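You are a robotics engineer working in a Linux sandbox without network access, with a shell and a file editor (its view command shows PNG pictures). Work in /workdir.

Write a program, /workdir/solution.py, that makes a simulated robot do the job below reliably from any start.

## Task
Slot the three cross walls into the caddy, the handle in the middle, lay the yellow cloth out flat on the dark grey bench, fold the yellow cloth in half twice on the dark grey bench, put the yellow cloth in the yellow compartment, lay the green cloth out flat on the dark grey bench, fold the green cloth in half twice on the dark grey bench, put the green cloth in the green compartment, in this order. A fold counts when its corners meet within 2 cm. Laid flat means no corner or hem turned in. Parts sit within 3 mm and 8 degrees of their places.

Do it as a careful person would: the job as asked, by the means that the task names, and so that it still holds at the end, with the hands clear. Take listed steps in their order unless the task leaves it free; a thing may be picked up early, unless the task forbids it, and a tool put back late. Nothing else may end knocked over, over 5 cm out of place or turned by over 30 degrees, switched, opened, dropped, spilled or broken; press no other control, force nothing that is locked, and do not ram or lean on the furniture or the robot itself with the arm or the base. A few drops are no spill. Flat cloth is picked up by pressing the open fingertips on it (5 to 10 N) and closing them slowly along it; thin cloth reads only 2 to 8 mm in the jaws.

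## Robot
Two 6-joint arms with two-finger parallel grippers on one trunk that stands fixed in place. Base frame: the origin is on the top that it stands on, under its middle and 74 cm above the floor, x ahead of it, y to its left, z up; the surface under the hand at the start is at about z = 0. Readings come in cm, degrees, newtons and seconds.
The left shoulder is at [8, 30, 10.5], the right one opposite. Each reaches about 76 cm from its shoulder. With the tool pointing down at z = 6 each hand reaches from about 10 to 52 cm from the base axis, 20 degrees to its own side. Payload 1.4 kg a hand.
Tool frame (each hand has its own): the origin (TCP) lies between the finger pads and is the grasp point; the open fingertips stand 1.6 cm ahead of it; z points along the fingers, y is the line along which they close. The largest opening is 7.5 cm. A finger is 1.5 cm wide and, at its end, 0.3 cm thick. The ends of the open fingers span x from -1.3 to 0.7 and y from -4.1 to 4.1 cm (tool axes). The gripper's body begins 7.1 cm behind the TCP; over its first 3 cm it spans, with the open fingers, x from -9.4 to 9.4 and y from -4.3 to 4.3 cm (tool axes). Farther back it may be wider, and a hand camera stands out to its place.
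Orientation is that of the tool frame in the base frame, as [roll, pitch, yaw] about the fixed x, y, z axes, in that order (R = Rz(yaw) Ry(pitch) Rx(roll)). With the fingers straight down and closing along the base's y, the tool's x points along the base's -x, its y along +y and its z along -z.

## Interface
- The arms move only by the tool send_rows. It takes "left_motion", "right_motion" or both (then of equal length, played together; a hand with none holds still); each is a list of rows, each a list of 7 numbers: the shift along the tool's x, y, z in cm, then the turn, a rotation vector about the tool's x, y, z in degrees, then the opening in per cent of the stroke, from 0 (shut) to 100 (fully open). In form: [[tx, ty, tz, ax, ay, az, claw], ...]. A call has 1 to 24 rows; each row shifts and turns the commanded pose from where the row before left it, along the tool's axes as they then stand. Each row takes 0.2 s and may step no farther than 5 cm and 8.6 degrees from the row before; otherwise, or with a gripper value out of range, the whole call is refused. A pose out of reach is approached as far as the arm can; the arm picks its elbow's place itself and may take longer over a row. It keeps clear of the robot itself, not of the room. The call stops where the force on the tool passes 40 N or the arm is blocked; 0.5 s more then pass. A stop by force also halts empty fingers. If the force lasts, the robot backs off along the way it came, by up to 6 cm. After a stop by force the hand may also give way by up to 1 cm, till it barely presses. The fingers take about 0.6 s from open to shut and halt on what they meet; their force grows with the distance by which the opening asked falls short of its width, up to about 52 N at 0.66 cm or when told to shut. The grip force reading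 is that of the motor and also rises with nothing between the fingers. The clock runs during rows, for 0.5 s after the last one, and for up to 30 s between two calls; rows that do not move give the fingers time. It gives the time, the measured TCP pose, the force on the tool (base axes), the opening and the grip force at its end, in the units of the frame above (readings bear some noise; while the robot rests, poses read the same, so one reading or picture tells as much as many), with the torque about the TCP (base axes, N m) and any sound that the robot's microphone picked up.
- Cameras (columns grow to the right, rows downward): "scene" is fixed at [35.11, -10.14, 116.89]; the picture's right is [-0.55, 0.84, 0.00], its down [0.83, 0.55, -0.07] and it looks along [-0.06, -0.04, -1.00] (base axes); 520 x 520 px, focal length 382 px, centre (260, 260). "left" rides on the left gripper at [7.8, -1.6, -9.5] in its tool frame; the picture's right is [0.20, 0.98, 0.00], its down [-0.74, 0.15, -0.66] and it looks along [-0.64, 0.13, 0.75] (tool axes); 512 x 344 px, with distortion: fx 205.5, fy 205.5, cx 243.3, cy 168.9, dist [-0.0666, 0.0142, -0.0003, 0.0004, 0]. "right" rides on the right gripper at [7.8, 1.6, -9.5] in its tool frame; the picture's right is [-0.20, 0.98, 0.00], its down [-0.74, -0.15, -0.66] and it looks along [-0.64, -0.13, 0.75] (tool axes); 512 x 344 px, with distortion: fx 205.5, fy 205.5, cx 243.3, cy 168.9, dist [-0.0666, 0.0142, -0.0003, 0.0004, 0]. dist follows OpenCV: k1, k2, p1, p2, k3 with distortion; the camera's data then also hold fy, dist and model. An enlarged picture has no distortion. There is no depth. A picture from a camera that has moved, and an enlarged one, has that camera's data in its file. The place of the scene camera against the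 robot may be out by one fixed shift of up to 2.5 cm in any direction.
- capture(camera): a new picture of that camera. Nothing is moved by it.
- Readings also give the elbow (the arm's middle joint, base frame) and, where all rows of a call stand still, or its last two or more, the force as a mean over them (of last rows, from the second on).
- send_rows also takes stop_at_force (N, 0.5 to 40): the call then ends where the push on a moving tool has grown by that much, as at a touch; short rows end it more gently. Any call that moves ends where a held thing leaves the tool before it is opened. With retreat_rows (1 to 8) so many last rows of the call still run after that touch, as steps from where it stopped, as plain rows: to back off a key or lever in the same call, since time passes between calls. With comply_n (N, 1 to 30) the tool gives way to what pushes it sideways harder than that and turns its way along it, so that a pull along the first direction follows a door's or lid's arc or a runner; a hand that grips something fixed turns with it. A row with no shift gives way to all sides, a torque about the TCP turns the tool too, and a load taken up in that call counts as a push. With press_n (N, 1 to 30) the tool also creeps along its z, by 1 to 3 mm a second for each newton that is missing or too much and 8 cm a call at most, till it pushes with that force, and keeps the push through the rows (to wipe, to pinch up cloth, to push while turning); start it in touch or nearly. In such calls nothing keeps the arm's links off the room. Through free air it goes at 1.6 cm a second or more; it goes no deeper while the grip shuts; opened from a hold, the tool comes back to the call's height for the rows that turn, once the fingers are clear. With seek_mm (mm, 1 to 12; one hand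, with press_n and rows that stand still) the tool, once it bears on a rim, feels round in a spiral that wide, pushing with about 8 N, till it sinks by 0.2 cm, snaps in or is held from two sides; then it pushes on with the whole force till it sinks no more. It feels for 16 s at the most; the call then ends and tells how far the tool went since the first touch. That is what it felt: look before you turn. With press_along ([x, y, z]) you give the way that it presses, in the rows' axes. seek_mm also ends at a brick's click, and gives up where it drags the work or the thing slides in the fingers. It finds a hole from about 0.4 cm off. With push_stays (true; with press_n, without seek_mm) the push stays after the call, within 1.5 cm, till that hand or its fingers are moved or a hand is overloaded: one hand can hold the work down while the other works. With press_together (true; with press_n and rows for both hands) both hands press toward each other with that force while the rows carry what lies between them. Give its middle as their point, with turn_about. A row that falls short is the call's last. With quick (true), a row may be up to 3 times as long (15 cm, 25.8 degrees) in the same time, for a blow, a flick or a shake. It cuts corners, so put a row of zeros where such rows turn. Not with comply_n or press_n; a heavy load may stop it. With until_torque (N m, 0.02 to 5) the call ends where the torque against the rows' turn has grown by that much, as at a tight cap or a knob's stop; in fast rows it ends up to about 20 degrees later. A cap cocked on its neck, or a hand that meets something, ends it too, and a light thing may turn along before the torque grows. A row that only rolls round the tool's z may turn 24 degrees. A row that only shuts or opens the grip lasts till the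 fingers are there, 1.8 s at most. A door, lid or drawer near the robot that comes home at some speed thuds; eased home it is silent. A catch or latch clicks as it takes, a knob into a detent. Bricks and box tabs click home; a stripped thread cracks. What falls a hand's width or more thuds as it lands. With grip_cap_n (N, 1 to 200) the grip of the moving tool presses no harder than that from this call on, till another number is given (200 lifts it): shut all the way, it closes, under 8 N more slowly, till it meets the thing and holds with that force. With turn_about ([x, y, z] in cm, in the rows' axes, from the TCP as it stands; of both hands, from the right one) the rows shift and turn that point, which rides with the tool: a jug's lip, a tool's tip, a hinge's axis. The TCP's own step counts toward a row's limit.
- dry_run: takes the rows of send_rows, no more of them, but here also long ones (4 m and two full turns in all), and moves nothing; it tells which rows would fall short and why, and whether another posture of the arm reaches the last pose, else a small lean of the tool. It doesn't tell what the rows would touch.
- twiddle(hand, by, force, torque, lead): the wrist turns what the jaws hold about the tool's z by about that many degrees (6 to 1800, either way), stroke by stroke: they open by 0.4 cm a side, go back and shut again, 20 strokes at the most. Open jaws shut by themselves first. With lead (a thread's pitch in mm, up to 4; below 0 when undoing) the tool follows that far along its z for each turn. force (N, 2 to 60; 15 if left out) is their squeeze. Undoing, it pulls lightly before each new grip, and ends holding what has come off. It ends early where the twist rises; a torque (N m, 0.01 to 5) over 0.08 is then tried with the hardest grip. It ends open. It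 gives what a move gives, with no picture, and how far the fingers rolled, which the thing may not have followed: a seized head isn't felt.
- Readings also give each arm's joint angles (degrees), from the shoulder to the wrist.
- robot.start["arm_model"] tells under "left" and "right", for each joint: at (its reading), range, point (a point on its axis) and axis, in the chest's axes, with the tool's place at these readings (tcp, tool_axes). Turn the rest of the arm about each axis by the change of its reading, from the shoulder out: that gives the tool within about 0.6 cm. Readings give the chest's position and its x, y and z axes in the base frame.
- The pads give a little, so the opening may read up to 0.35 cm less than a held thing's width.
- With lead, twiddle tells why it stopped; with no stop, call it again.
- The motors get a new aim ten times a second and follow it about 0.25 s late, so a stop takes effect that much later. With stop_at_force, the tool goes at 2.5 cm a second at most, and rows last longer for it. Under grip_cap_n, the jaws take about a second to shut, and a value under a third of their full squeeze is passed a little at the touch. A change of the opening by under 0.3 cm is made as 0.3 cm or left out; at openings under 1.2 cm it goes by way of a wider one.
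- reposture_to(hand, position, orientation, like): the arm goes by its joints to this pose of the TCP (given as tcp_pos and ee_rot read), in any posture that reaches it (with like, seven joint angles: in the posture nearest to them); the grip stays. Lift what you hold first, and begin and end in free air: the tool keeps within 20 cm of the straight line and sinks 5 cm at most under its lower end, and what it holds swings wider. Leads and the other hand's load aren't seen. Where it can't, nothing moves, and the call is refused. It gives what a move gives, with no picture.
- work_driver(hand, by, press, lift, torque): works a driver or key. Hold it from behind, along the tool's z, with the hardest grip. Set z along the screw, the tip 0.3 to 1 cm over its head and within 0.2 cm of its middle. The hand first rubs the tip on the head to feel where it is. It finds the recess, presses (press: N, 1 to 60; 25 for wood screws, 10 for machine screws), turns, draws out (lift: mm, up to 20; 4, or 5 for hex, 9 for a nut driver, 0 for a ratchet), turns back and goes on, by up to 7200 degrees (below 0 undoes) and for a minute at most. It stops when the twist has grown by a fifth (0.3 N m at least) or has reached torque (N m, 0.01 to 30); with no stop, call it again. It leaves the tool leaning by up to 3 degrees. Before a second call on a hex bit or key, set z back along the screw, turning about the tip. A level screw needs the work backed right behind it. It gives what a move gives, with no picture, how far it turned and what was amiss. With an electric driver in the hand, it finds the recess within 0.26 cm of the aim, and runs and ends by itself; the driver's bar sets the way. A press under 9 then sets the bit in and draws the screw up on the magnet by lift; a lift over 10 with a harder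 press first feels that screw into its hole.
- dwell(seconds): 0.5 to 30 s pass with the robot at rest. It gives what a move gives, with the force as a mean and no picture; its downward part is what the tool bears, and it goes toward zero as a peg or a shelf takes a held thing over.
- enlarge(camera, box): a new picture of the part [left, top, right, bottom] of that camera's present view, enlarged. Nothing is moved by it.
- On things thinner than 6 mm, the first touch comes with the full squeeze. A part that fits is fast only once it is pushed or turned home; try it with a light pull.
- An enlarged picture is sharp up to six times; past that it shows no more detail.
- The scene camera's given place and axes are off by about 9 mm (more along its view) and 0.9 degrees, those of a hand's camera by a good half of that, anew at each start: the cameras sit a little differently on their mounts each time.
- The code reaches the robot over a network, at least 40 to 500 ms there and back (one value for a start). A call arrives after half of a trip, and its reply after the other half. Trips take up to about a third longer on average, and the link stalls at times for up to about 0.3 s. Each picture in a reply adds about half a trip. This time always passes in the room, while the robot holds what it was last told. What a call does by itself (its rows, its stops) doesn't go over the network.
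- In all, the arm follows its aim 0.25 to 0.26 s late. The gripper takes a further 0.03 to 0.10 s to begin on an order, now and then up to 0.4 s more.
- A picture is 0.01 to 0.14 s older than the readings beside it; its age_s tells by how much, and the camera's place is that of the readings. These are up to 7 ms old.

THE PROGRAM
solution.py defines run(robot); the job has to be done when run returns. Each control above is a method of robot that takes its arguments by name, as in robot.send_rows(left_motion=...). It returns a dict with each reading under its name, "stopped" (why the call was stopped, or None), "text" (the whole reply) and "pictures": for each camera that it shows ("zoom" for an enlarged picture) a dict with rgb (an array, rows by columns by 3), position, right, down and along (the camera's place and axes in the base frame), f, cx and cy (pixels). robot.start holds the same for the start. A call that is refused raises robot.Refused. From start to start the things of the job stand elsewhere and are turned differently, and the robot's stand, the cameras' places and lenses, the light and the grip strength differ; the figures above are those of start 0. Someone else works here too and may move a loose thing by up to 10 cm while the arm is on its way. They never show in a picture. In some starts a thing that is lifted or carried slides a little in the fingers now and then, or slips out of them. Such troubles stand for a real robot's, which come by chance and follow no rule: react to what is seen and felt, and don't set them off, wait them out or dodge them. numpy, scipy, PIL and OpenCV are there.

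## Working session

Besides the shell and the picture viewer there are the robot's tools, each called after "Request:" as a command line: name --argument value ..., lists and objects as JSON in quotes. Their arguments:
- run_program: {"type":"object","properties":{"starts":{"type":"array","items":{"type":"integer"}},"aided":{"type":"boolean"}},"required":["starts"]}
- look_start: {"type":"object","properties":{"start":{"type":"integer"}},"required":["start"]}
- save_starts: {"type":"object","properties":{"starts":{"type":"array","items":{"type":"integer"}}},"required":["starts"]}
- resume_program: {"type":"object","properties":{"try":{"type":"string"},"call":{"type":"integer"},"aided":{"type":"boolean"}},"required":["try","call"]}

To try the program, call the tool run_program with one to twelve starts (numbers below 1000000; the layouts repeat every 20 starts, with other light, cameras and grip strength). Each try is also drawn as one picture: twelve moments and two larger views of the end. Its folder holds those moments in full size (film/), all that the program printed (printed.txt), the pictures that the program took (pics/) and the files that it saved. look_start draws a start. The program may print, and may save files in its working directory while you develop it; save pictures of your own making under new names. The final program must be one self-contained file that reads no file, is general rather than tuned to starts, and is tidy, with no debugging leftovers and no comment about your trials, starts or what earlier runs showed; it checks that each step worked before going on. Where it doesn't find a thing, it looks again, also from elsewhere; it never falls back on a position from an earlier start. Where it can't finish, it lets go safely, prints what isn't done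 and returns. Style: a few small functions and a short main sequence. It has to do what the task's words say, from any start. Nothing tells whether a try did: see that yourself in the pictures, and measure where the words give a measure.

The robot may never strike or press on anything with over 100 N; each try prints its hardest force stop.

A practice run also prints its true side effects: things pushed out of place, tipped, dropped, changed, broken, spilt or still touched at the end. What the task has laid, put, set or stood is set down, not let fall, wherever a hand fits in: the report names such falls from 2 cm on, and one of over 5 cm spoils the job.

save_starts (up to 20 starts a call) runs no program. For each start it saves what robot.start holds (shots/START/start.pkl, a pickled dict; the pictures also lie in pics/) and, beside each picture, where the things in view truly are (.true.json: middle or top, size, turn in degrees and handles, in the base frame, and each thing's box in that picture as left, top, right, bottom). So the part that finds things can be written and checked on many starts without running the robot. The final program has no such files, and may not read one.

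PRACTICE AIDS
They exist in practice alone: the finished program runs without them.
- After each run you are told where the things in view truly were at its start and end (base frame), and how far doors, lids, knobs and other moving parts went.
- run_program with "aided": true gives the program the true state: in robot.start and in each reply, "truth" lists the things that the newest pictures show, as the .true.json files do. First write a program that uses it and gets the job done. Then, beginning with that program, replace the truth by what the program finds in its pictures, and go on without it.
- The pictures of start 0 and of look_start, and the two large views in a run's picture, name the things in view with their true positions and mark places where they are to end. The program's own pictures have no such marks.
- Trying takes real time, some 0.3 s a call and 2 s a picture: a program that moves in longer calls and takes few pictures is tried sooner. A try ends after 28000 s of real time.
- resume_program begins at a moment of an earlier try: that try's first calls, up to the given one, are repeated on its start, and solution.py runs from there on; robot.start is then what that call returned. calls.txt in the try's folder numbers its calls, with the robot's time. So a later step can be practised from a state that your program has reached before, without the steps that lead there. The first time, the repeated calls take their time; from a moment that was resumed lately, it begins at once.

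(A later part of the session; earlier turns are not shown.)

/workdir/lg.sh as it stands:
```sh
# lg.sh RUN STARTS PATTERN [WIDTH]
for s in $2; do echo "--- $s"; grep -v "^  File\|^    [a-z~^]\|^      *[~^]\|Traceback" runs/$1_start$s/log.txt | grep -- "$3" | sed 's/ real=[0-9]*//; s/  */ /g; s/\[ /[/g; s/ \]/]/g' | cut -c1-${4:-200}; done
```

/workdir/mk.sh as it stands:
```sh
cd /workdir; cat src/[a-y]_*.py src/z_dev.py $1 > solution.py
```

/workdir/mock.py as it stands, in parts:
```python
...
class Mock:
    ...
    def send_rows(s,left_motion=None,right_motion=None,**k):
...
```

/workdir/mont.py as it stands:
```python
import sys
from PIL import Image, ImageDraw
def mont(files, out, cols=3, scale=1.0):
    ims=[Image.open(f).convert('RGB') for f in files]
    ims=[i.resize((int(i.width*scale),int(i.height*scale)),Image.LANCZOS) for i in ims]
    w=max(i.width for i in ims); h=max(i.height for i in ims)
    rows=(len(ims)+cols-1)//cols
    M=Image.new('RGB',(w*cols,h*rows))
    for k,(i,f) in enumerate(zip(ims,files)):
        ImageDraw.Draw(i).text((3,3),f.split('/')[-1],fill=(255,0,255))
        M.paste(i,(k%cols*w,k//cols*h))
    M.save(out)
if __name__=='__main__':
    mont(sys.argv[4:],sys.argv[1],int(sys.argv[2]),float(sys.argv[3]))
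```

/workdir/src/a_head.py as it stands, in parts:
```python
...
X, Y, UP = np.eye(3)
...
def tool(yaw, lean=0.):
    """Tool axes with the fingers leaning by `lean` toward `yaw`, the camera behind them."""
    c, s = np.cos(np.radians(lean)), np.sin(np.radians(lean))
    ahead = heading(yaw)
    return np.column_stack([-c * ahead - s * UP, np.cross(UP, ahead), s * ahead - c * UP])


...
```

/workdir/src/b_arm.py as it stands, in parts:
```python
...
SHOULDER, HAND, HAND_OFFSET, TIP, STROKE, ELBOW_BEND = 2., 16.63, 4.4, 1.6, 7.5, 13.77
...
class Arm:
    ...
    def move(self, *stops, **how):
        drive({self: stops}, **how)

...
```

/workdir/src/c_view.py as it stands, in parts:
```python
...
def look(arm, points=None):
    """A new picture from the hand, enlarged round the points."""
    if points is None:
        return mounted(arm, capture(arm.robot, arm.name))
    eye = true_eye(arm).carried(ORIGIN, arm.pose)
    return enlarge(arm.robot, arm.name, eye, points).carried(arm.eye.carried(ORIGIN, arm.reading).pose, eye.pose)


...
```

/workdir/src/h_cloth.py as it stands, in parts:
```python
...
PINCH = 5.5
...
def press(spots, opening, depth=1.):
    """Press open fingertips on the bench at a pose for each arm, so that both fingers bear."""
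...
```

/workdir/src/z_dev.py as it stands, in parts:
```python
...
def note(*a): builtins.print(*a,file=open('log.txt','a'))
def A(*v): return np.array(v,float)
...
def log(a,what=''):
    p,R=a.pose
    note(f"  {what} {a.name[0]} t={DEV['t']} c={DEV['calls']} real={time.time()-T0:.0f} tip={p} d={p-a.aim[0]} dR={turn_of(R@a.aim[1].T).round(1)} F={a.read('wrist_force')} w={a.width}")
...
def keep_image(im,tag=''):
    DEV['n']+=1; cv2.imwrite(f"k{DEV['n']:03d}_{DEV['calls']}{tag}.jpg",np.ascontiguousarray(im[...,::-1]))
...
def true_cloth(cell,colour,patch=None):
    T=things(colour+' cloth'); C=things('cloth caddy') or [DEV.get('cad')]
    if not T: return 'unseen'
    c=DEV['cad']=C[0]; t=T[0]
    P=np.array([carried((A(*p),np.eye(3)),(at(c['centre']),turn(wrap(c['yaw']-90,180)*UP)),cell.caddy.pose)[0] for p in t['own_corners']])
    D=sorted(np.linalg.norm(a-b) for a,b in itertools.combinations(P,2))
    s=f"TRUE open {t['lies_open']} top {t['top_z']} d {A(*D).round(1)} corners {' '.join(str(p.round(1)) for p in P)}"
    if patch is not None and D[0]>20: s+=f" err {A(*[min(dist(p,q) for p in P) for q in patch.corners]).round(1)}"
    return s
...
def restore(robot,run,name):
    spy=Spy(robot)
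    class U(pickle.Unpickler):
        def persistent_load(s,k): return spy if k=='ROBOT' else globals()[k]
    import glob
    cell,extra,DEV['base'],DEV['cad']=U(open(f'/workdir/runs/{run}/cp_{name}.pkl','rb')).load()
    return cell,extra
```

```bash
cd /workdir; bash lg.sh 025 "0 17" "see \|slide\|slid\|level\|TROU\|Trouble\|fold\|pinched\|hung\|laid\|^##" 230 | sed 's/tip=//; s/TRUE open//' ; bash lg.sh 025 15 "" 200 | tail -4
```

```text
--- 0
## wall0 call 14 t=26.0
## wall1 call 42 t=71.1
## wall-1 call 66 t=112.3
## rest call 95 t=159.1
## cloth call 105 t=175.4
 see yellow at [43.25 -65.3] 10.0 size [28.58 29.09] area 720  1.0 top 0.4 d [27.4 28.1 28.2 28.4 39.6 39.6] corners [61.3 -75.8 -2.7] [55.8 -48.5 0.1] [28. -54.6 0.1] [34.8 -82. 0.3] err [1.3 0.9 1.4 3.]
 slide [43.25 -65.3 0.] -> [33. -29.03 0.] by -10 yaw -70 lean 15
 level 0.14 r t=191.3 c=112 [43.01 -65.33 0.39] d=[-0.24 -0.04 0.99] dR=[-0.6 0.2 -0.] F=[5.1 -4.5 4.7] w=7.5
 level -0.06 r t=192.2 c=113 [42.99 -65.37 0.38] d=[-0.26 -0.08 0.98] dR=[-0.5 -0.6 -0.1] F=[-6.2 4. -1.2] w=7.5
 slid r t=198.8 c=115 [33.8 -29.83 0.3] d=[0.8 -0.79 0.9] dR=[-1.8 -2.2 0.6] F=[2.8 -2. 7.3] w=7.49
 see yellow at [33.87 -30.97] -6.6 size [28.99 28.57] area 765  1.0 top 0.3 d [27.9 27.9 28. 28.3 39.3 40.] corners [47.6 -46.6 0.1] [50.2 -18.8 0.1] [22. -15.8 0.1] [19.9 -43.8 0.3] err [1. 0.3 0.8 1.3]
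 slide [33.87 -30.97 0.] -> [32. -23.03 0.] by 7 yaw -80 lean 0
 level 0.25 r t=211.7 c=123 [33.5 -30.75 -0.04] d=[-0.37 0.22 0.98] dR=[0.5 0.8 -0.1] F=[1.2 -1.2 11.6] w=7.5
 level -0.06 r t=212.5 c=124 [33.47 -30.67 -0.07] d=[-0.4 0.3 0.95] dR=[0.6 -0.2 0.1] F=[-4.9 -0.4 8.7] w=7.5
 slid r t=214.5 c=125 [32.18 -23.09 0.03] d=[0.18 -0.06 1.05] dR=[0.4 -0.9 0.2] F=[3. -3.1 8.8] w=7.5
 see yellow at [32.49 -24.78] -9.5 size [28.58 28.87] area 754  1.0 top 1.6 d [26.6 28.2 28.2 28.4 38.9 39.8] corners [45.1 -40.8 0.1] [49.1 -12.9 0.1] [21. -9.1 0.1] [18.7 -37.1 0.3] err [0.9 0.3 0.6 1.1]
 slide [32.49 -24.78 0.] -> [32. -23.03 0.] by 9 yaw -80 lean 0
 level 0.05 r t=228.6 c=133 [32.22 -24.75 -0.02] d=[-0.26 0.03 0.97] dR=[-0.1 0.6 0.1] F=[-0.3 -2.3 12.5] w=7.5
 slid r t=230.1 c=134 [32.01 -23.36 0.02] d=[0.01 -0.33 1.02] dR=[-0.2 -0.1 -0.1] F=[-2.5 -2.6 7.7] w=7.5
 see yellow at [32.53 -24.31] -9.0 size [28.58 28.79] area 751  1.0 top 1.6 d [26.5 28.1 28.2 28.4 38.8 39.8] corners [45.2 -40.3 0.1] [49. -12.4 0.1] [20.8 -8.8 0.1] [18.9 -36.8 0.3] err [0.9 0.3 0.7 1.]
 slide [32.53 -24.31 0.] -> [32. -23.03 0.] by 9 yaw -70 lean 0
 level 0.27 r t=244.0 c=142 [32.11 -24.21 -0.03] d=[-0.42 0.09 0.98] dR=[0.4 0.7 0.1] F=[0.2 -0.3 13.4] w=7.5
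 level -0.16 r t=244.8 c=143 [32.23 -24.1 -0.03] d=[-0.29 0.21 0.98] dR=[0.7 -0.2 0.3] F=[-4.2 -1.4 10.5] w=7.49
 level 0.01 r t=245.8 c=144 [32.28 -24.19 0.01] d=[-0.25 0.11 1.02] dR=[0.7 0.3 0.] F=[2. -0.3 9.9] w=7.5
 slid r t=247.3 c=145 [31.97 -23.15 0.] d=[-0.03 -0.11 1.01] dR=[0.1 -0.1 -0.3] F=[-1.8 -3.1 8.3] w=7.5
 see yellow at [32.75 -23.01] -2.7 size [28.82 28.59] area 758  1.0 top 1.0 d [27.6 27.9 27.9 28.2 39.1 39.9] corners [47.3 -37.7 0.1] [47.9 -9.7 0.1] [19.6 -8.9 0.1] [19.7 -36.8 0.3] err [1. 0.1 0.6 1.1]
## flat call 148 t=252.6
 fold left [33.42 -11.82 0.] lean 30 [51.56 41.08 16.2 49.2 66.53 63.05 60.51]
 fold right [32.78 -35.08 0.] lean 0 [38. 24.84 26.82 37.28 36.36 18.9 15.59]
 level 0.29 l t=262.4 c=153 [33.38 -11.62 0.79] d=[-0.05 0.21 1.05] dR=[0.5 -0. -0.3] F=[0.2 -1.9 7.6] w=5.47
 level 0.01 r t=262.4 c=153 [32.27 -34.98 -0.05] d=[-0.51 0.09 0.97] dR=[0.1 0.9 0.5] F=[-1.6 -0.4 11.6] w=5.5
 level 0.00 l t=263.4 c=154 [33.46 -11.65 0.82] d=[0.04 0.17 1.07] dR=[0.1 -0.9 -0.2] F=[-3.7 4.7 2.2] w=5.47
 level 0.01 r t=263.4 c=154 [32.27 -34.98 -0.05] d=[-0.51 0.09 0.97] dR=[0.1 0.9 0.5] F=[-1.6 -0.4 11.6] w=5.5
 pinched l t=271.9 c=156 [33.47 -11.71 0.83] d=[0.05 0.12 1.08] dR=[-0.1 -0.6 -0.2] F=[-3.5 3.4 3.7] w=0.0
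 pinched r t=271.9 c=156 [32.64 -34.9 -0.05] d=[-0.14 0.18 0.97] dR=[0.3 -0.1 0.7] F=[-1.5 -0.4 12.8] w=0.23
 hung l t=275.9 c=157 [44.15 -11.77 13.88] d=[0.08 -0.09 0.38] dR=[-0.4 -0.5 0.1] F=[-7.3 5.8 -4.3] w=0.0
 hung r t=275.9 c=158 [43.52 -34.92 13.53] d=[0.1 0.02 0.03] dR=[0.2 -0.1 -0.] F=[-3.3 0.9 -1.9] w=0.23
 hung  0.49 top 15.1 d [4.7 21.2 21.4 21.9 24.8 25.7] corners [45.3 -40.2 2.4] [46.7 -14.7 0.1] [26.5 -29.1 0.1] [46.8 -35.8 1.8]
 laid  0.48 top 4.9 d [5.8 17.1 19.4 19.8 23.7 25.2] corners [34. -42.9 0.1] [47.5 -21.6 0.2] [24.1 -25.7 0.1] [36.4 -37.6 0.1]
 see yellow at [33.31 -28.02] -35.6 size [18.47 25.56] area 363  0.51 top 4.6 d [6.4 17.4 19.6 20.6 23.8 25.9] corners [34.2 -43.7 0.1] [47.6 -21.5 0.1] [24.1 -25.7 0.1] [36.6 -37.8 0.1]
## once call 164 t=288.2
 fold right [33.77 -29.53 0.] lean 0 [36.41 18.76 18.63 24.37 31.13 35.91 35.56]
 level 0.31 r t=296.5 c=169 [33.31 -29.47 0.12] d=[-0.45 0.07 0.99] dR=[0. 0.6 0.3] F=[2.2 -0.7 12.1] w=5.48
 level 0.14 r t=297.4 c=170 [33.31 -29.51 0.1] d=[-0.46 0.02 0.97] dR=[0.5 0.2 0.5] F=[-3. -0.8 8.6] w=5.48
 level -0.09 r t=298.2 c=171 [33.31 -29.5 0.1] d=[-0.46 0.04 0.97] dR=[0.8 0.4 0.2] F=[-3.9 -0.6 6.4] w=5.48
 level -0.01 r t=299.2 c=172 [33.35 -29.55 0.11] d=[-0.42 -0.02 0.98] dR=[0.3 0.6 -0.] F=[0. -0.1 6.2] w=5.48
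 pinched r t=308.7 c=174 [33.41 -29.57 0.16] d=[-0.35 -0.03 1.03] dR=[0.6 0.4 -0.1] F=[0.8 0.4 7.2] w=0.39
 hung r t=312.5 c=175 [37.1 -20.28 13.47] d=[-0.45 -0.2 -0.03] dR=[-0. 0.4 0.4] F=[-3.9 -1.1 -2.2] w=0.34
 hung  0.12 top 16.4 d [6.7 8.4 8.8 13.5 14.5 14.8] corners [41. -27.8 3.] [45.9 -23.3 3.7] [32.4 -17.4 3.7] [41.8 -25.7 11.1]
 laid  0.22 top 4.4 d [0.4 7.6 7.9 14.5 15.6 15.7] corners [42.3 -32.9 0.1] [42.6 -32.7 0.2] [28.3 -26.2 0.1] [36.7 -38. 0.3]
 see yellow at [31.65 -33.64] -40.0 size [15.4 14.31] area 167  0.24 top 4.2 d [0.5 7.6 8.1 15.1 16.1 16.4] corners [42.3 -32.9 0.1] [42.7 -32.7 0.2] [27.8 -26. 0.1] [36.7 -38.1 0.2]
## twice call 181 t=322.2
--- 17
## wall0 call 14 t=29.9
## wall1 call 50 t=91.9
## wall-1 call 86 t=152.5
## rest call 114 t=204.3
## cloth call 124 t=221.2
 see yellow at [39.36 -69.24] 7.4 size [29.08 28.75] area 720  1.0 top 0.3 d [28.1 28.1 28.4 28.4 39.6 40.2] corners [55.6 -81.8 0.1] [51.6 -53.9 0.1] [23.5 -57.5 0.1] [27.5 -85.4 0.3] err [0.4 4.2 0.5 0.5]
 slide [39.36 -69.24 0.] -> [33. -29.39 0.] by -7 yaw -80 lean 15
 level 0.17 r t=240.6 c=132 [39.23 -69.17 0.5] d=[-0.13 0.06 1.01] dR=[-0.1 -0. 0.2] F=[4.2 -4.5 3.7] w=7.47
 level -0.03 r t=241.7 c=133 [39.53 -69.42 0.91] d=[0.17 -0.18 1.42] dR=[-1.1 -1.3 0.3] F=[-4.7 5.6 -1.3] w=7.47
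 slid r t=249.3 c=135 [33.74 -30.17 0.31] d=[0.74 -0.77 0.81] dR=[-1.7 -1.4 0.6] F=[3.5 -1.6 5.5] w=7.47
 see yellow at [32.9 -31.1] 0.0 size [28.8 28.8] area 766  1.0 top 1.0 d [27.6 27.8 28.1 28.3 39.1 40.] corners [47.3 -45.4 0.1] [47.1 -17.6 0.1] [18.9 -17.3 0.1] [19.7 -45.4 0.3] err [0.3 0.5 0.3 0.2]
 slide [32.9 -31.1 0.] -> [32. -23.39 0.] by -0 yaw -80 lean 0
 level 0.47 r t=264.2 c=143 [32.65 -31.01 -0.04] d=[-0.25 0.09 0.97] dR=[0.3 0.4 0.6] F=[0.8 -1.5 11.7] w=7.47
 level -0.21 r t=265.3 c=144 [32.76 -30.99 -0.11] d=[-0.14 0.11 0.9] dR=[0.4 -0.5 0.6] F=[-5.9 -0.3 9.7] w=7.47
 level 0.04 r t=266.4 c=145 [32.81 -31.1 -0.01] d=[-0.09 -0. 1.] dR=[0.4 0.1 0.4] F=[0.1 -0.4 9.3] w=7.47
 slid r t=268.6 c=146 [32.27 -23.51 0.09] d=[0.27 -0.12 1.1] dR=[0.5 -1. 0.7] F=[2.5 -2.2 9.5] w=7.47
 see yellow at [32.35 -24.79] -7.8 size [28.67 28.88] area 757  1.0 top 1.6 d [26.6 28.1 28.2 28.4 38.8 39.9] corners [44.6 -40.8 0.1] [48.2 -12.8 0.1] [20. -9.3 0.1] [18.2 -37.4 0.3] err [0.4 0.5 0.3 0.3]
 slide [32.35 -24.79 0.] -> [32. -23.39 0.] by 8 yaw 100 lean 0
 level -0.22 r t=288.9 c=155 [32.34 -24.9 0.03] d=[-0.01 -0.12 0.96] dR=[-0.4 0.1 -0.2] F=[0.2 0.1 11.4] w=7.47
 level 0.16 r t=289.9 c=156 [32.43 -25.01 -0.] d=[0.08 -0.22 0.92] dR=[-0.1 -0.8 -0.3] F=[-4. -0.4 9.8] w=7.47
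 level -0.01 r t=291.1 c=157 [32.47 -24.94 0.06] d=[0.12 -0.16 0.99] dR=[-0.4 -0.4 -0.2] F=[-0.6 0.3 8.1] w=7.47
 slid r t=292.4 c=158 [32.45 -24.28 0.13] d=[0.45 -0.89 1.06] dR=[-2. -1.3 -0.6] F=[1. -0.4 9.3] w=7.47
 see yellow at [32.74 -24.61] -7.5 size [28.96 28.79] area 763  1.0 top 1.3 d [27.2 28.1 28.2 28.4 39.1 40.] corners [45.1 -40.6 0.1] [48.5 -12.6 0.1] [20.3 -9.2 0.1] [18.1 -37.2 0.3] err [0.4 0.5 0.4 0.1]
 slide [32.74 -24.61 0.] -> [32. -23.39 0.] by 7 yaw 120 lean 0
 level -0.40 r t=317.7 c=168 [32.73 -24.56 0.03] d=[-0.01 0.05 0.97] dR=[0.2 0.3 -0.2] F=[-0.2 0. 12.] w=7.47
 level 0.02 r t=318.8 c=169 [32.82 -24.64 0.01] d=[0.09 -0.04 0.96] dR=[0.3 -0.8 -0.3] F=[-3.7 -0.9 9.] w=7.47
 slid r t=320.1 c=170 [33. -24.15 0.15] d=[1. -0.75 1.09] dR=[-1.7 -2.5 -1.] F=[2.7 -0.6 6.8] w=7.47
 see yellow at [33.21 -23.97] -4.3 size [29.12 28.68] area 768  1.0 top 0.6 d [27.8 28. 28. 28.3 39.3 40.] corners [46.5 -39.3 0.1] [48.3 -11.5 0.1] [20.1 -9.2 0.1] [18.6 -37.2 0.3] err [0.5 0.5 0.3 0.2]
## flat call 174 t=331.0
 fold left [34.17 -12.7 0.] lean 35 [52.39 42.92 11.25 50.71 69.45 60.74 57.7]
 fold right [32.74 -36.08 0.] lean 0 [41.07 27.47 29.86 39.9 35.88 18.7 15.53]
 level -0.01 l t=342.3 c=179 [34.16 -13.42 0.85] d=[-0.01 -0.72 1.07] dR=[-2.5 -0.3 -0.7] F=[-2.4 2.5 0.7] w=5.51
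 level 0.32 r t=342.3 c=179 [32.65 -36.07 -0.05] d=[-0.08 0.01 0.95] dR=[0.2 0.3 0.6] F=[-1. -0.8 12.1] w=5.48
 level -0.01 l t=343.3 c=180 [34.16 -13.42 0.85] d=[-0.01 -0.72 1.07] dR=[-2.5 -0.3 -0.7] F=[-2.4 2.5 0.7] w=5.51
 level -0.12 r t=343.3 c=180 [32.67 -36.1 -0.07] d=[-0.06 -0.03 0.93] dR=[0. -0.6 0.5] F=[-4.1 0.9 9.] w=5.48
 level -0.01 l t=344.3 c=181 [34.16 -13.42 0.85] d=[-0.01 -0.72 1.07] dR=[-2.5 -0.3 -0.7] F=[-2.4 2.5 0.7] w=5.51
 level 0.13 r t=344.3 c=181 [32.7 -36.16 -0.02] d=[-0.04 -0.08 0.98] dR=[0.3 -0.2 0.4] F=[0.7 -1.1 9.7] w=5.48
 level -0.01 l t=345.4 c=182 [34.16 -13.42 0.85] d=[-0.01 -0.72 1.07] dR=[-2.5 -0.3 -0.7] F=[-2.4 2.5 0.7] w=5.51
 level 0.04 r t=345.4 c=182 [32.72 -36.1 -0.06] d=[-0.02 -0.02 0.94] dR=[0.1 -0.4 0.5] F=[-4.5 0.9 10.6] w=5.48
 pinched l t=355.7 c=184 [34.14 -13.37 0.85] d=[-0.02 -0.67 1.07] dR=[-2.4 -0.1 -0.6] F=[-1. 0.7 1.4] w=0.0
 pinched r t=355.7 c=184 [33.19 -36.04 -0.03] d=[0.45 0.03 0.97] dR=[0.5 -1.1 0.6] F=[-3.4 0.5 7.4] w=0.18
 hung l t=359.7 c=185 [45.2 -12.81 14.14] d=[0.3 0.14 0.64] dR=[-0.6 -0.8 0.5] F=[-4.8 4.5 -3.4] w=0.0
 hung r t=359.7 c=186 [43.66 -36.56 13.42] d=[0.18 -0.23 -0.08] dR=[-0.2 -0. 0.1] F=[-3.9 0.4 -1.9] w=0.18
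 hung  0.5 top 15.0 d [5.7 20.5 22.1 24.2 25. 26.1] corners [45.1 -43.2 3.] [48.8 -17.5 0.1] [26.3 -28.3 0.1] [46.1 -37.8 1.6]
 laid  0.53 top 3.6 d [10.5 16.4 17.9 20.9 24.1 28.2] corners [31. -45.3 0.1] [48.4 -23.1 0.1] [24.4 -25.5 0.1] [36.5 -36.4 0.4]
 see yellow at [33.49 -29.1] -40.3 size [17.98 28.02] area 374  0.53 top 3.4 d [10.4 16.4 17.9 21.1 24.1 28.2] corners [31.1 -45.5 0.1] [48.4 -23.2 0.1] [24.4 -25.5 0.1] [36.4 -36.5 0.2]
## once call 192 t=373.6
 fold right [34.6 -30.52 0.] lean 0 [39.49 23.07 23.66 30.04 37.27 42.59 42.19]
 level 0.26 r t=383.7 c=197 [34.56 -30.57 0.14] d=[-0.04 -0.04 0.96] dR=[0.1 0.4 0.6] F=[2.1 -1. 11.] w=5.48
 level 0.16 r t=384.8 c=198 [34.57 -30.64 0.12] d=[-0.03 -0.11 0.94] dR=[0.7 -0.3 0.5] F=[-2.4 -0.8 8.1] w=5.48
 level 0.03 r t=385.8 c=199 [34.56 -30.62 0.07] d=[-0.04 -0.1 0.9] dR=[0.2 0.1 0.1] F=[-3.2 0.3 6.3] w=5.48
 pinched r t=395.9 c=201 [34.66 -30.72 0.16] d=[0.06 -0.19 0.98] dR=[-0.2 0.2 -0.2] F=[-0.8 -0.4 5.5] w=0.33
 hung r t=399.8 c=202 [39.29 -22.21 13.44] d=[0.27 -0.2 -0.06] dR=[-0.4 -0.3 0.4] F=[-3.4 0. -1.9] w=0.3
 hung  0.17 top 16.9 d [5.7 9. 9.9 12.3 12.8 13.9] corners [43. -30.1 3.] [47. -26.1 3.9] [35.9 -20. 1.9] [43.2 -26.1 12.1]
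 laid  0.23 top 4.2 d [4. 5.8 8.7 12.9 13.2 14.5] corners [36.7 -39.5 0.1] [41.3 -36. 0.1] [33.4 -25.4 0.1] [32.9 -38.3 0.3]
 see yellow at [31.55 -35.45] -45.0 size [15.19 15.61] area 178  0.27 top 4.9 d [3.9 5.7 8.7 12.8 13.9 14.6] corners [36.6 -39.5 0.1] [41.3 -36.3 0.1] [32.6 -25.5 0.1] [32.9 -38.3 0.3]
## twice call 208 t=410.6
 released [0. 0.1 0.] yaw 0 tilt 1 z [0.5, 6.8] caddy [31.0, 5.5] 90.0
## wall1 call 40 t=75.8
<run_path>.Trouble: no grasp suits both the rest and the slot
```

```bash
cd /workdir && ls runs/025_start0/*.jpg | tail -8; ls runs/025_start0/pics | tail -24; bash lg.sh 025 "6" "== slot\|stuck\|half off\|home off\|released\|mouth\|  true" 180; grep -c stuck runs/025_start*/log.txt
```

```text
runs/025_start0/k037_105.jpg
runs/025_start0/k038_107c.jpg
runs/025_start0/k039_118c.jpg
runs/025_start0/k040_128c.jpg
runs/025_start0/k041_137c.jpg
runs/025_start0/k042_148c.jpg
runs/025_start0/k043_164c.jpg
runs/025_start0/k044_181c.jpg
130_scene.json
130_scene.png
143_zoom.json
143_zoom.png
154_zoom.json
154_zoom.png
164_zoom.json
164_zoom.png
177_zoom.json
177_zoom.png
188_left.json
188_left.png
189_right.json
189_right.png
191_right.json
191_right.png
195_zoom.json
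195_zoom.png
208_right.json
208_right.png
210_right.json
210_right.png
213_zoom.json
213_zoom.png
--- 6
== slot 0 place 0 grasp [0. 0. 3.7] lean 5
 mouth r t=60.1 c=33 tip=[25.21 6.02 6.38] d=[-0.02 -0.27 0.16] dR=[-0.4 -0.2 -0.2] F=[2.1 5. 1.3] w=0.42
 true [0. -0.1 4.8] yaw 0 tilt 0 z [5.3, 11.6] caddy [26.0, 5.5] 90.0 [0. -0.3 2.] yaw 0 tilt 0 z [2.4, 8.7] caddy [26.0, 5.5] 90.0
 half off [0.22 0.01 1.61] [-0.22 -0. 1.55] true [0. -0.1 1.6] yaw 0 tilt 1 z [2.0, 8.3] caddy [26.0, 5.5] 90.0
 home off [0.12 0.01 0.23] [0.12 -0. 0.16] true [0. 0.1 0.1] yaw 0 tilt 1 z [0.5, 6.9] caddy [26.0, 5.5] 90.0
 released [0. 0.1 0.1] yaw 0 tilt 1 z [0.5, 6.9] caddy [26.0, 5.5] 90.0
== slot 1 place -3.2 grasp [-4. 0. 1.8] lean 20
 mouth r t=117.1 c=72 tip=[44.09 1.96 3.78] d=[-0.1 -0.19 -0.4] dR=[-0.6 0.6 -0.1] F=[6.2 4.4 1.] w=0.41
 true [0.2 0. 4.75] yaw 0 tilt 0 z [5.3, 8.8] caddy [26.0, 5.5] 90.0 [-0. -0.2 1.25] yaw 0 tilt 1 z [1.6, 5.4] caddy [26.0, 5.5] 90.0
 stuck drift -0.17 [-1. -0.01 0.] true [0.4 0. 2.55] yaw 0 tilt 1 z [2.9, 6.6] caddy [26.0, 5.5] 90.0
 mouth r t=140.3 c=96 tip=[44.04 1.95 3.93] d=[-0.13 -0.05 -0.27] dR=[-0.3 0.3 0.1] F=[5.9 4.6 1.6] w=0.41
 true [0.1 -0.1 4.35] yaw 0 tilt 0 z [4.8, 8.3] caddy [26.0, 5.5] 90.0 [-0. -0.2 1.45] yaw 0 tilt 1 z [1.9, 5.5] caddy [26.0, 5.5] 90.0
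 stuck drift -0.35 [-1. -0.01 0.] true [0.5 0. 2.55] yaw 0 tilt 2 z [2.9, 6.7] caddy [26.0, 5.5] 90.0
 mouth r t=152.8 c=108 tip=[43.77 1.78 5.82] d=[-0.11 -0.29 1.42] dR=[0.2 -0.8 -0.4] F=[4.3 3.3 5.9] w=0.41
 true [0.1 0. 5.05] yaw 0 tilt 1 z [5.4, 9.1] caddy [26.0, 5.5] 90.0 [-0.3 -0.3 3.55] yaw -1 tilt 1 z [4.0, 7.5] caddy [26.0, 5.5] 90.0
 half off [0.09 0. 1.54] [-0.09 -0. 1.44] true [0. -0.1 1.45] yaw 0 tilt 1 z [1.8, 5.5] caddy [25.9, 5.5] 90.0
 home off [0.4 0. 0.49] [-0.4 -0. 0.28] true [0. -0.2 0.15] yaw 0 tilt 1 z [0.5, 4.4] caddy [25.9, 5.4] 90.0
 stuck drift -0.29 [-1. -0.01 -0.] true [0.1 -0.2 0.15] yaw 0 tilt 1 z [0.5, 4.4] caddy [25.9, 5.4] 90.0
 mouth r t=184.3 c=138 tip=[43.97 1.89 4.23] d=[0.04 0.02 -0.13] dR=[0. 0.2 -0.2] F=[6.4 4.4 0.9] w=0.41
 true [-0.1 -0.2 4.25] yaw 0 tilt 1 z [4.7, 8.3] caddy [26.0, 5.4] 90.0 [-0. -0.1 1.75] yaw -1 tilt 0 z [2.3, 5.8] caddy [26.0, 5.4] 90.0
 half off [0.04 0.01 1.06] [-0.04 -0.01 1.03] true [-0.1 -0.2 0.95] yaw 0 tilt 0 z [1.5, 5.0] caddy [26.0, 5.4] 90.0
 home off [0.12 0. 0.23] [0.12 0. 0.12] true [-0.1 0. 0.05] yaw 0 tilt 1 z [0.5, 4.2] caddy [26.0, 5.4] 90.0
 released [-0.1 0. 0.05] yaw 0 tilt 1 z [0.5, 4.2] caddy [26.0, 5.4] 90.0
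== slot -1 place 3.2 grasp [0. 0. 1.8] lean 0
 mouth r t=225.6 c=162 tip=[6.25 6. 4.55] d=[-0.05 0.01 0.14] dR=[0. 0.1 -0.] F=[0.6 0.7 1.6] w=0.41
 true [0. 0. 4.65] yaw -1 tilt 0 z [5.1, 8.7] caddy [26.0, 5.4] 90.0 [0. 0.1 2.15] yaw -1 tilt 0 z [2.6, 6.1] caddy [26.0, 5.4] 90.0
 half off [0.11 0. 1.38] [-0.11 0. 1.32] true [-0.1 0. 1.25] yaw 0 tilt 0 z [1.8, 5.3] caddy [26.0, 5.4] 90.0
 home off [0.03 0. 0.2] [0.03 0. 0.16] true [0. 0.2 0.05] yaw -1 tilt 1 z [0.5, 4.2] caddy [25.9, 5.4] 90.0
 released [0. 0.2 0.05] yaw -1 tilt 1 z [0.5, 4.2] caddy [25.9, 5.4] 90.0
runs/025_start0/log.txt:0
runs/025_start12/log.txt:1
runs/025_start14/log.txt:1
runs/025_start15/log.txt:0
runs/025_start17/log.txt:0
runs/025_start18/log.txt:1
runs/025_start19/log.txt:1
runs/025_start6/log.txt:3
```

```bash
cd /workdir && P=runs/025_start0/pics; python3 mont.py v/m.png 3 1.0 $P/177_zoom.png $P/188_left.png $P/189_right.png $P/191_right.png $P/195_zoom.png $P/208_right.png $P/210_right.png $P/213_zoom.png
```

```text
(no output)
```

View /workdir/v/m.png

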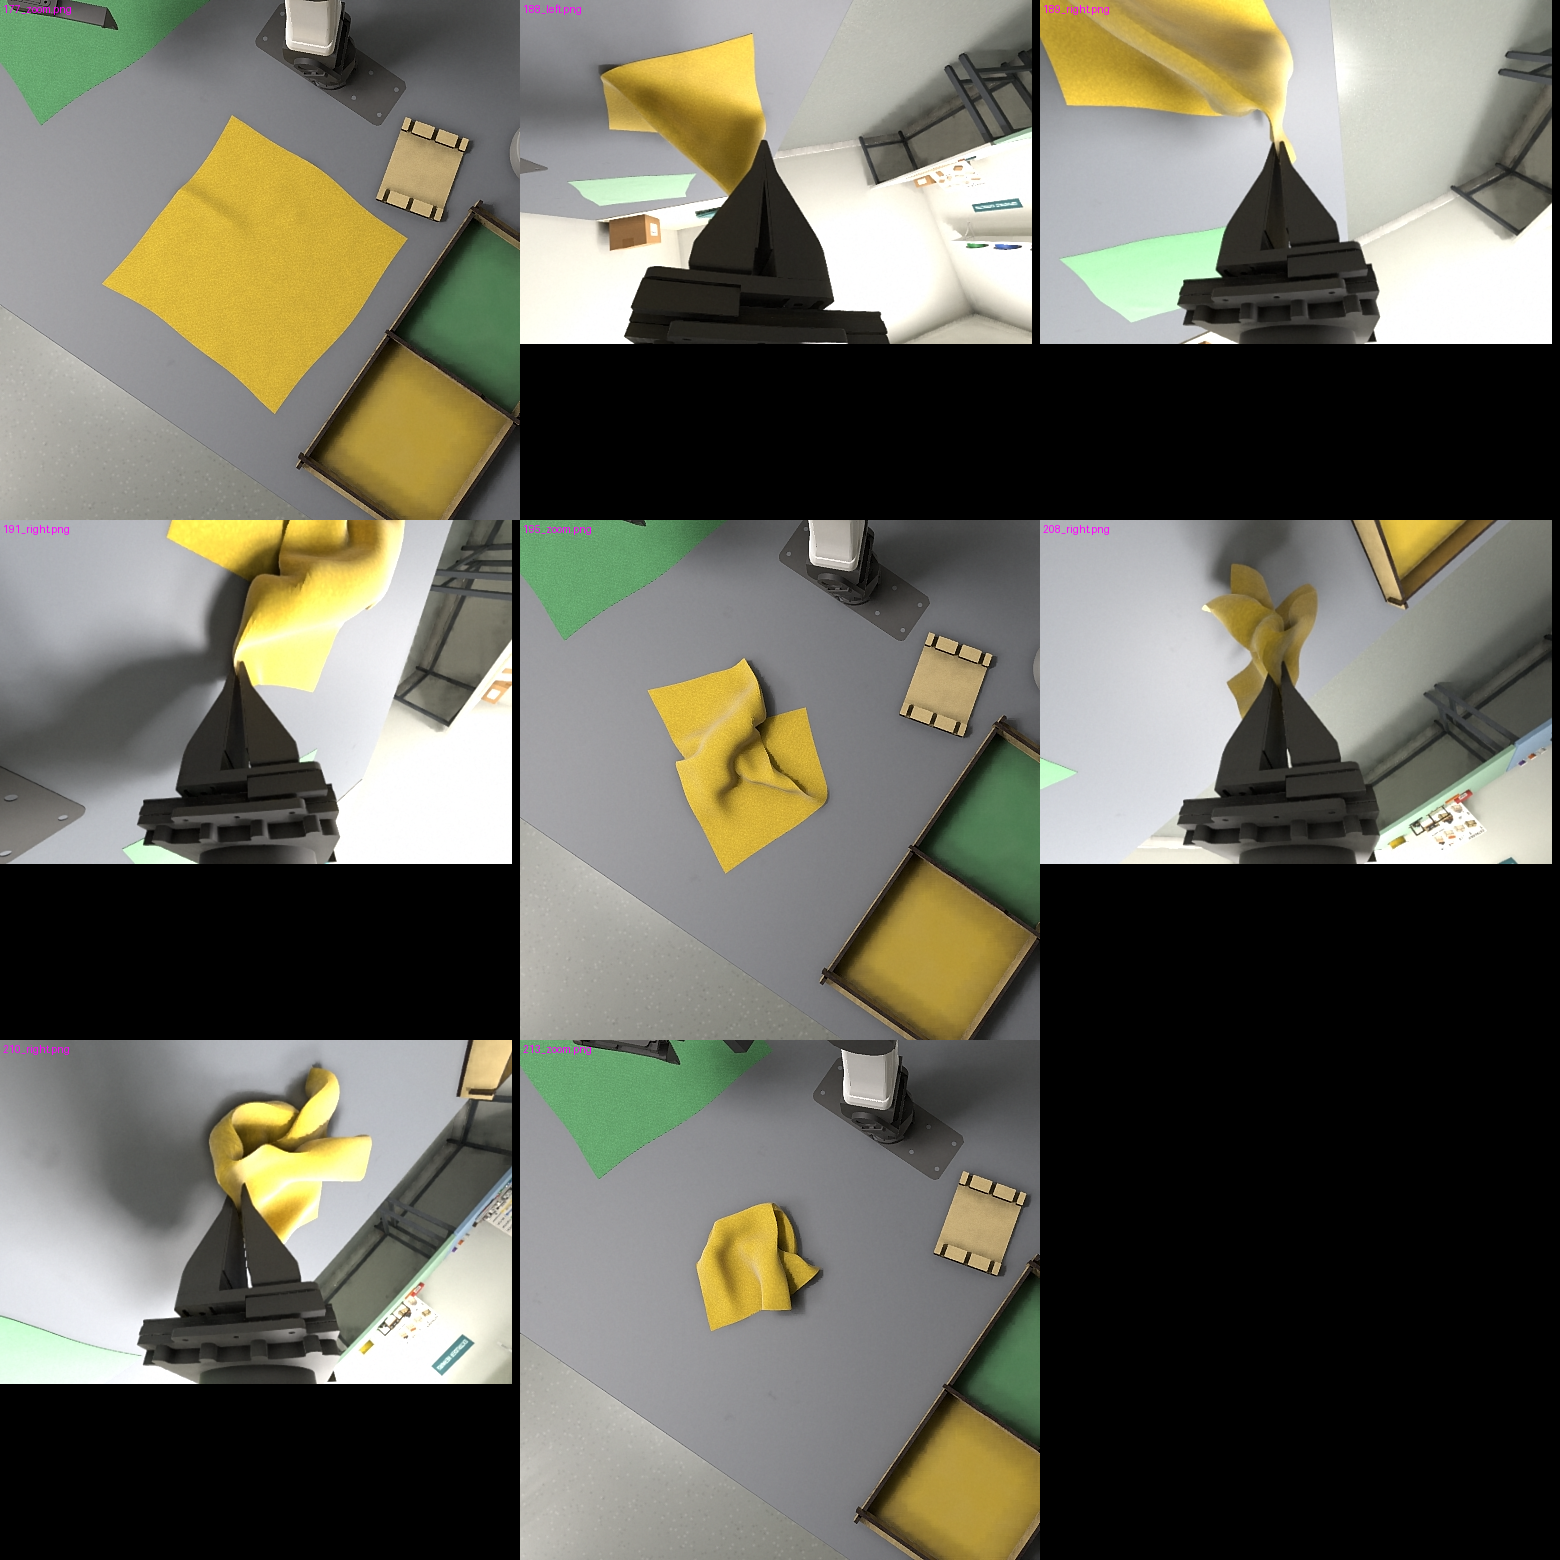

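```bash
cd /workdir && grep -h "TRIAL" runs/*/printed.txt runs/*/log.txt 2>/dev/null | grep "w0=5.5\|w0=4 " | sed 's/TRIAL //; s/ drift=[-0-9.]*//; s/ ts=.*//; s/ dc=[0-9.]*//; s/  */ /g' | sort -k3,3 -k8,8 | cut -c1-210 | head -50; bash lg.sh 025 "6 12 19" "fold left\|pinched l\|level.* l " 200
```

```text
g diag w0=5.5 ins=1.1 b=1.0 depth=1.3 gs=1.0 lev=0 lean=0 r=31 zc=0.32 F=11.9 Ms=[0.32] w=0.0 wl=0.0 top=1.1 cz=0.1 held=0 after=1.1 moved=0.4,0.1
g diag w0=5.5 ins=1.1 b=2.0 depth=1.3 gs=1.0 lev=0 lean=0 r=26 zc=0.07 F=12.7 Ms=[0.24] w=0.12 wl=0.03 top=1.2 cz=0.1 held=0 after=1.2 moved=-0.7,0.1
y cross w0=5.5 ins=1.1 b=1.0 depth=0.6 gs=1.0 lev=0 lean=0 r=28 zc=-0.08 F=9.0 Ms=[-0.19] w=0.2 wl=0.2 top=7.9 cz=7.9 held=1 after=2.6 moved=-0.5,2.2
y diag w0=5.5 ins=0.5 b=1.0 depth=0.6 gs=1.0 lev=0 lean=15 r=51 zc=0.35 F=2.4 Ms=[0.11] w=0.17 wl=0.17 top=7.1 cz=5.0 held=1 after=1.7 moved=3.2,0.1
y diag w0=5.5 ins=0.5 b=2.0 depth=1.3 gs=0.35 lev=0 lean=0 r=46 zc=-0.07 F=7.2 Ms=[-0.17] w=0.0 wl=0.0 top=1.5 cz=1.2 held=0 after=1.5 moved=-1.4,0.6
g edge w0=5.5 ins=0.5 b=1.0 depth=0.6 gs=0.35 lev=1 lean=0 r=49 zc=0.39 F=6.2 Ms=[-0.08, -0.04, -0.01] w=0.17 wl=0.17 top=6.7 cz=3.7 held=1 after=1.4 moved=-0.9,0.3
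g edge w0=5.5 ins=0.5 b=1.0 depth=0.6 gs=1.0 lev=1 lean=0 r=27 zc=0.31 F=4.7 Ms=[0.24, -0.21, -0.15, 0.1, 0.07] w=0.2 wl=0.2 top=7.4 cz=4.0 held=1 after=1.5 moved=-1.2,0.1
g edge w0=5.5 ins=0.5 b=2.0 depth=1.3 gs=1.0 lev=1 lean=0 r=22 zc=0.48 F=15.5 Ms=[-0.1] w=0.56 wl=0.2 top=7.7 cz=4.4 held=1 after=2.5 moved=-1.1,0.1
g edge w0=5.5 ins=0.5 b=2.0 depth=1.3 gs=1.0 lev=1 lean=0 r=47 zc=0.21 F=6.0 Ms=[0.35, 0.08, 0.03, -0.13, -0.1] w=0.2 wl=0.2 top=7.5 cz=5.7 held=1 after=2.1 moved=1.1,0.4
g edge w0=5.5 ins=1.1 b=1.0 depth=1.3 gs=0.35 lev=1 lean=10 r=52 zc=0.31 F=3.4 Ms=[0.22, 0.03, -0.06, -0.03] w=0.16 wl=0.16 top=7.0 cz=3.8 held=1 after=1.2 moved=-1.1,0.1
g edge w0=5.5 ins=1.1 b=2.0 depth=1.3 gs=0.35 lev=1 lean=5 r=47 zc=0.11 F=3.2 Ms=[-0.15, 0.17, 0.09, -0.07, -0.06] w=0.2 wl=0.2 top=6.7 cz=3.5 held=1 after=1.5 moved=0.1,1.0
y edge w0=5.5 ins=0.5 b=2.0 depth=1.3 gs=0.35 lev=1 lean=0 r=28 zc=-0.08 F=11.7 Ms=[0.21, -0.18, -0.05] w=0.2 wl=0.2 top=7.4 cz=4.5 held=1 after=1.4 moved=-1.1,0.1
y edge w0=5.5 ins=1.1 b=1.0 depth=0.6 gs=0.35 lev=1 lean=0 r=31 zc=-0.04 F=6.4 Ms=[0.06] w=0.11 wl=0.11 top=0.2 cz=0.1 held=0 after=0.2 moved=-0.4,0.1
--- 6
 fold left [34.62 -12.22 0.] lean 35 [54.97 45.88 15.5 53.28 73.02 57.56 54.34]
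 level 0.03 l t=331.4 c=218 tip=[34.87 -12.86 0.93] d=[0.25 -0.64 1.1] dR=[-1.9 -0.8 -0.2] F=[-2. 1.5 2.] w=5.46
 pinched l t=336.2 c=220 tip=[34.88 -12.84 0.9] d=[0.26 -0.62 1.07] dR=[-1.9 -0.8 -0.2] F=[-0.8 0.3 0.6] w=0.0
--- 12
 fold left [33.61 -12.27 0.] lean 30 [53.3 43.11 14.73 51.01 69. 62.35 59.68]
 level 0.12 l t=307.6 c=161 tip=[33.59 -12.53 0.28] d=[-0.02 -0.27 1.01] dR=[-0.9 -0.6 -0.2] F=[0.1 0.4 4.1] w=5.49
 level -0.04 l t=308.7 c=162 tip=[33.79 -12.52 0.25] d=[0.18 -0.26 0.98] dR=[-1.4 -0.9 -0.] F=[-4. 4.7 2.8] w=5.49
 level -0.04 l t=309.8 c=163 tip=[33.79 -12.52 0.25] d=[0.18 -0.26 0.98] dR=[-1.4 -0.9 -0.] F=[-4. 4.7 2.8] w=5.49
 pinched l t=316.7 c=165 tip=[33.88 -12.58 0.26] d=[0.27 -0.31 0.99] dR=[-1.4 -0.7 0.] F=[-3.5 4. 1.3] w=0.18
--- 19
 fold left [33.77 -12.22 0.] lean 35 [53.65 44.03 19.69 51.89 70.22 58.17 55.2]
 level 0.06 l t=299.9 c=181 tip=[34.15 -12.61 0.7] d=[0.38 -0.38 1.04] dR=[-1.1 -1.2 -0.1] F=[-1.4 0.4 3.3] w=5.47
 pinched l t=309.8 c=183 tip=[34.18 -12.58 0.65] d=[0.41 -0.36 1.] dR=[-1. -1.2 -0.1] F=[-1.1 1.3 1.4] w=0.0
```

```bash
cd /workdir && bash lg.sh 025 "12" "see \|fold\|pinched\|hung\|laid\|^##" 230 | sed 's/tip=//; s/TRUE open//' | tail -19; P=runs/025_start12/pics; python3 mont.py v/m.png 4 .75 $(ls $P/*.png | tail -8)
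```

```text
 see yellow at [33.19 -30.23] -6.7 size [28.73 28.47] area 755  1.0 top 0.5 d [27.7 27.8 27.9 28.4 39.2 39.9] corners [45.9 -46.3 0.1] [49.1 -18.7 0.1] [20.9 -15.3 0.1] [18.4 -43.1 0.3] err [0.4 0.4 0.6 0.8]
 see yellow at [32.36 -24.61] -9.5 size [28.48 28.77] area 742  1.0 top 1.7 d [26.1 28. 28.2 28.4 38.6 39.6] corners [43.8 -41.2 0.1] [48.7 -13.5 0.1] [20.6 -9.1 0.1] [18.1 -37. 0.3] err [0.4 0.2 0.5 0.7]
 see yellow at [32.52 -23.37] -4.0 size [28.69 28.47] area 754  1.0 top 0.6 d [27.7 27.8 27.8 28.2 39.1 39.7] corners [46. -38.8 0.1] [47.8 -11.1 0.1] [19.6 -9.1 0.1] [18.4 -36.9 0.3] err [0.2 0.4 0.6 0.7]
## flat call 156 t=296.4
 fold left [33.61 -12.27 0.] lean 30 [53.3 43.11 14.73 51.01 69. 62.35 59.68]
 fold right [32.24 -35.28 0.] lean 0 [36.9 23.9 25.79 36.4 36.21 18.55 15.16]
 pinched l t=316.7 c=165 [33.88 -12.58 0.26] d=[0.27 -0.31 0.99] dR=[-1.4 -0.7 0.] F=[-3.5 4. 1.3] w=0.18
 pinched r t=316.7 c=165 [32.34 -35.15 0.04] d=[0.1 0.13 1.] dR=[0.5 -0.7 -0.2] F=[1.4 -0.4 7.8] w=0.18
 hung l t=320.8 c=166 [44.3 -12.54 13.75] d=[0.11 -0.03 0.25] dR=[-0.7 -0.2 0.2] F=[-5.3 5.8 -2.6] w=0.18
 hung r t=320.8 c=167 [42.58 -35.53 13.76] d=[-0.24 -0. 0.26] dR=[-0.1 0.1 0.4] F=[-2.9 1.2 -2.1] w=0.18
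 hung  0.11 top 15.3 d [0.5 0.9 27.9 27.9 28.1 28.2] corners [43.2 -38.6 1.8] [44.9 -10.5 1.6] [44.2 -10.5 1.1] [42.9 -38.3 2.1]
 laid  0.5 top 2.9 d [0.3 0.8 27.9 28. 28.1 28.2] corners [35.8 -38.3 0.2] [38.1 -10.2 0.2] [37.9 -10.4 0.1] [35. -38.1 0.1]
 see yellow at [30.27 -23.22] -5.4 size [14.62 28.35] area 379  0.53 top 1.3 d [0.3 0.8 27.9 28. 28.1 28.2] corners [35.8 -38.3 0.2] [38.1 -10.2 0.2] [37.9 -10.4 0.1] [35. -38.1 0.1]
## once call 173 t=334.5
 fold right [30.1 -23.2 0.] lean 0 [36.32 16.85 15.67 19.62 25.09 28.88 28.54]
 pinched r t=353.2 c=180 [29.54 -23.35 0.21] d=[-0.56 -0.15 1.1] dR=[-0.2 1.1 -0.] F=[-1.1 -0.8 2.5] w=0.21
 hung r t=357.2 c=181 [31.27 -14.55 15.15] d=[-0.18 -0.25 1.65] dR=[-0.2 0.4 0.2] F=[-3. -2.2 -2.1] w=0.21
 hung  0.17 top 16.7 d [5.3 6.2 11.3 13. 14.3 16.2] corners [37.8 -12.6 3.6] [32. -11.9 1.4] [27.4 -9.4 0.1] [26.7 -23.8 0.1]
 laid  0.31 top 4.5 d [8.4 9.3 9.4 13.2 13.2 17.7] corners [38.7 -26.1 0.1] [32.3 -20.5 0.4] [25.9 -13.8 0.1] [25.5 -27. 0.]
```

View /workdir/v/m.png

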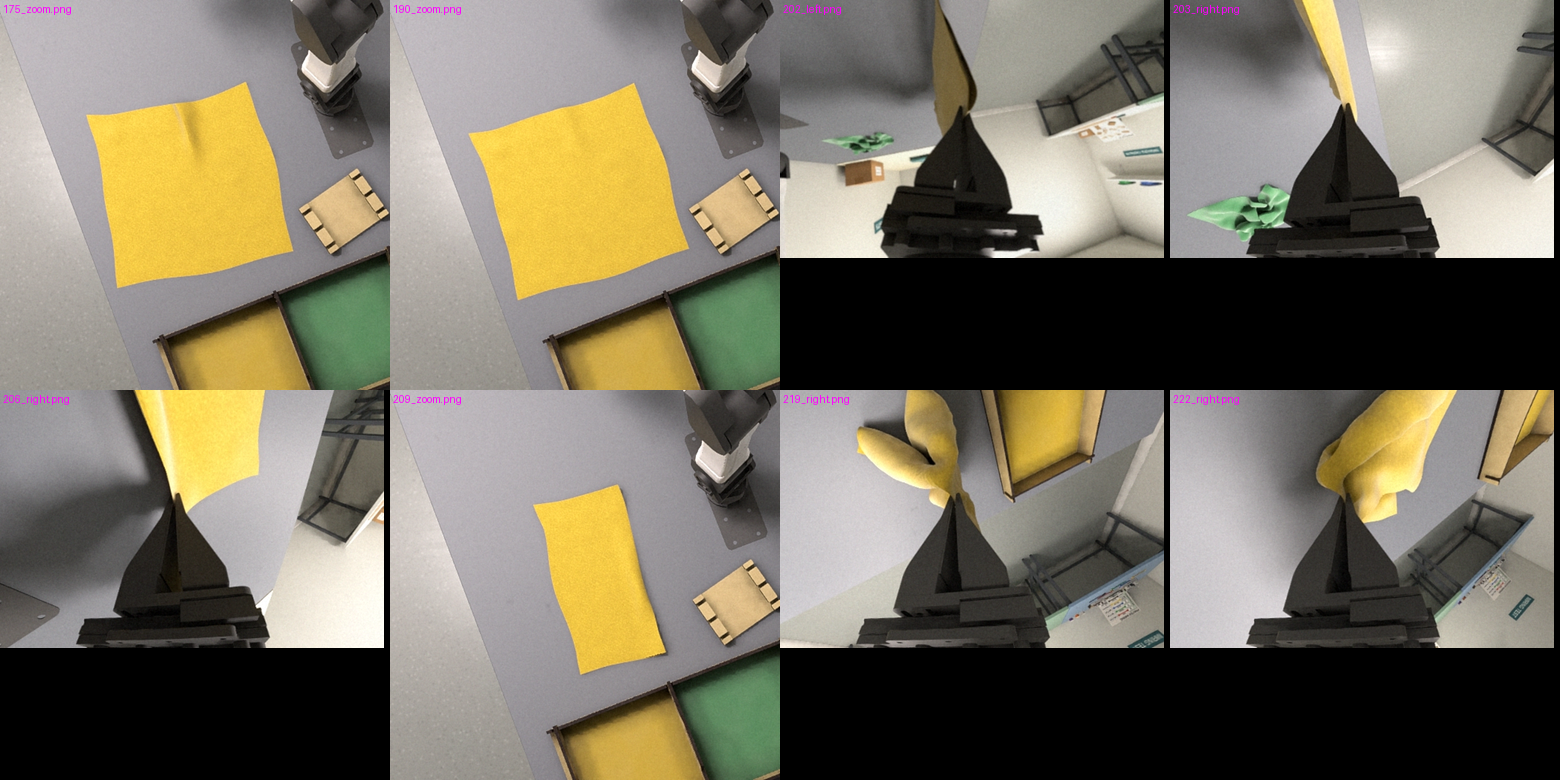

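```bash
cd /workdir && cat > e13.py <<'E'
def run(robot):
    cell,extra=restore(robot,'025_start12','once'); p=extra['p']; DEV['colour']='yellow'; arm=cell.right
    try:
        for y,ins,depth in ((0,1.8,1.),(8,1.8,1.8),(-8,1.5,.6),(0,-11,1.)):
            pt=p.origin+p.axes@A(p.size[0]/2-abs(ins),y,0); R=tool(p.angle,0)
            press({arm:(pt,R)},PINCH,depth)
            keep_image(look(arm).rgb,'a')
            for rows in ([[0, 0, .011 * (-1) ** i, 0, 0, 0, 100 * w / STROKE] for i, w in enumerate([*np.linspace(PINCH, 1.3, 8)[1:], 0])], [[0] * 7]):
                arm.reply=arm.robot.send_rows(right_motion=rows)
            arm.opening=0; log(arm,f'pinched {y} {ins} {depth}')
            keep_image(look(arm).rgb,'b')
            arm.move((pt+4*UP,R),step=1.5); keep_image(look(arm).rgb,'c'); log(arm,'up'); note(true_cloth(cell,'yellow'))
            arm.move((pt+.3*UP,R),step=1.5); arm.move((None,None,PINCH+1),(pt+6*UP,),step=1.5,grip=1); keep_image(look(arm).rgb,'d'); note(true_cloth(cell,'yellow'))
    except Exception: note(traceback.format_exc())
E
bash mk.sh e13.py
```

```text
(no output)
```

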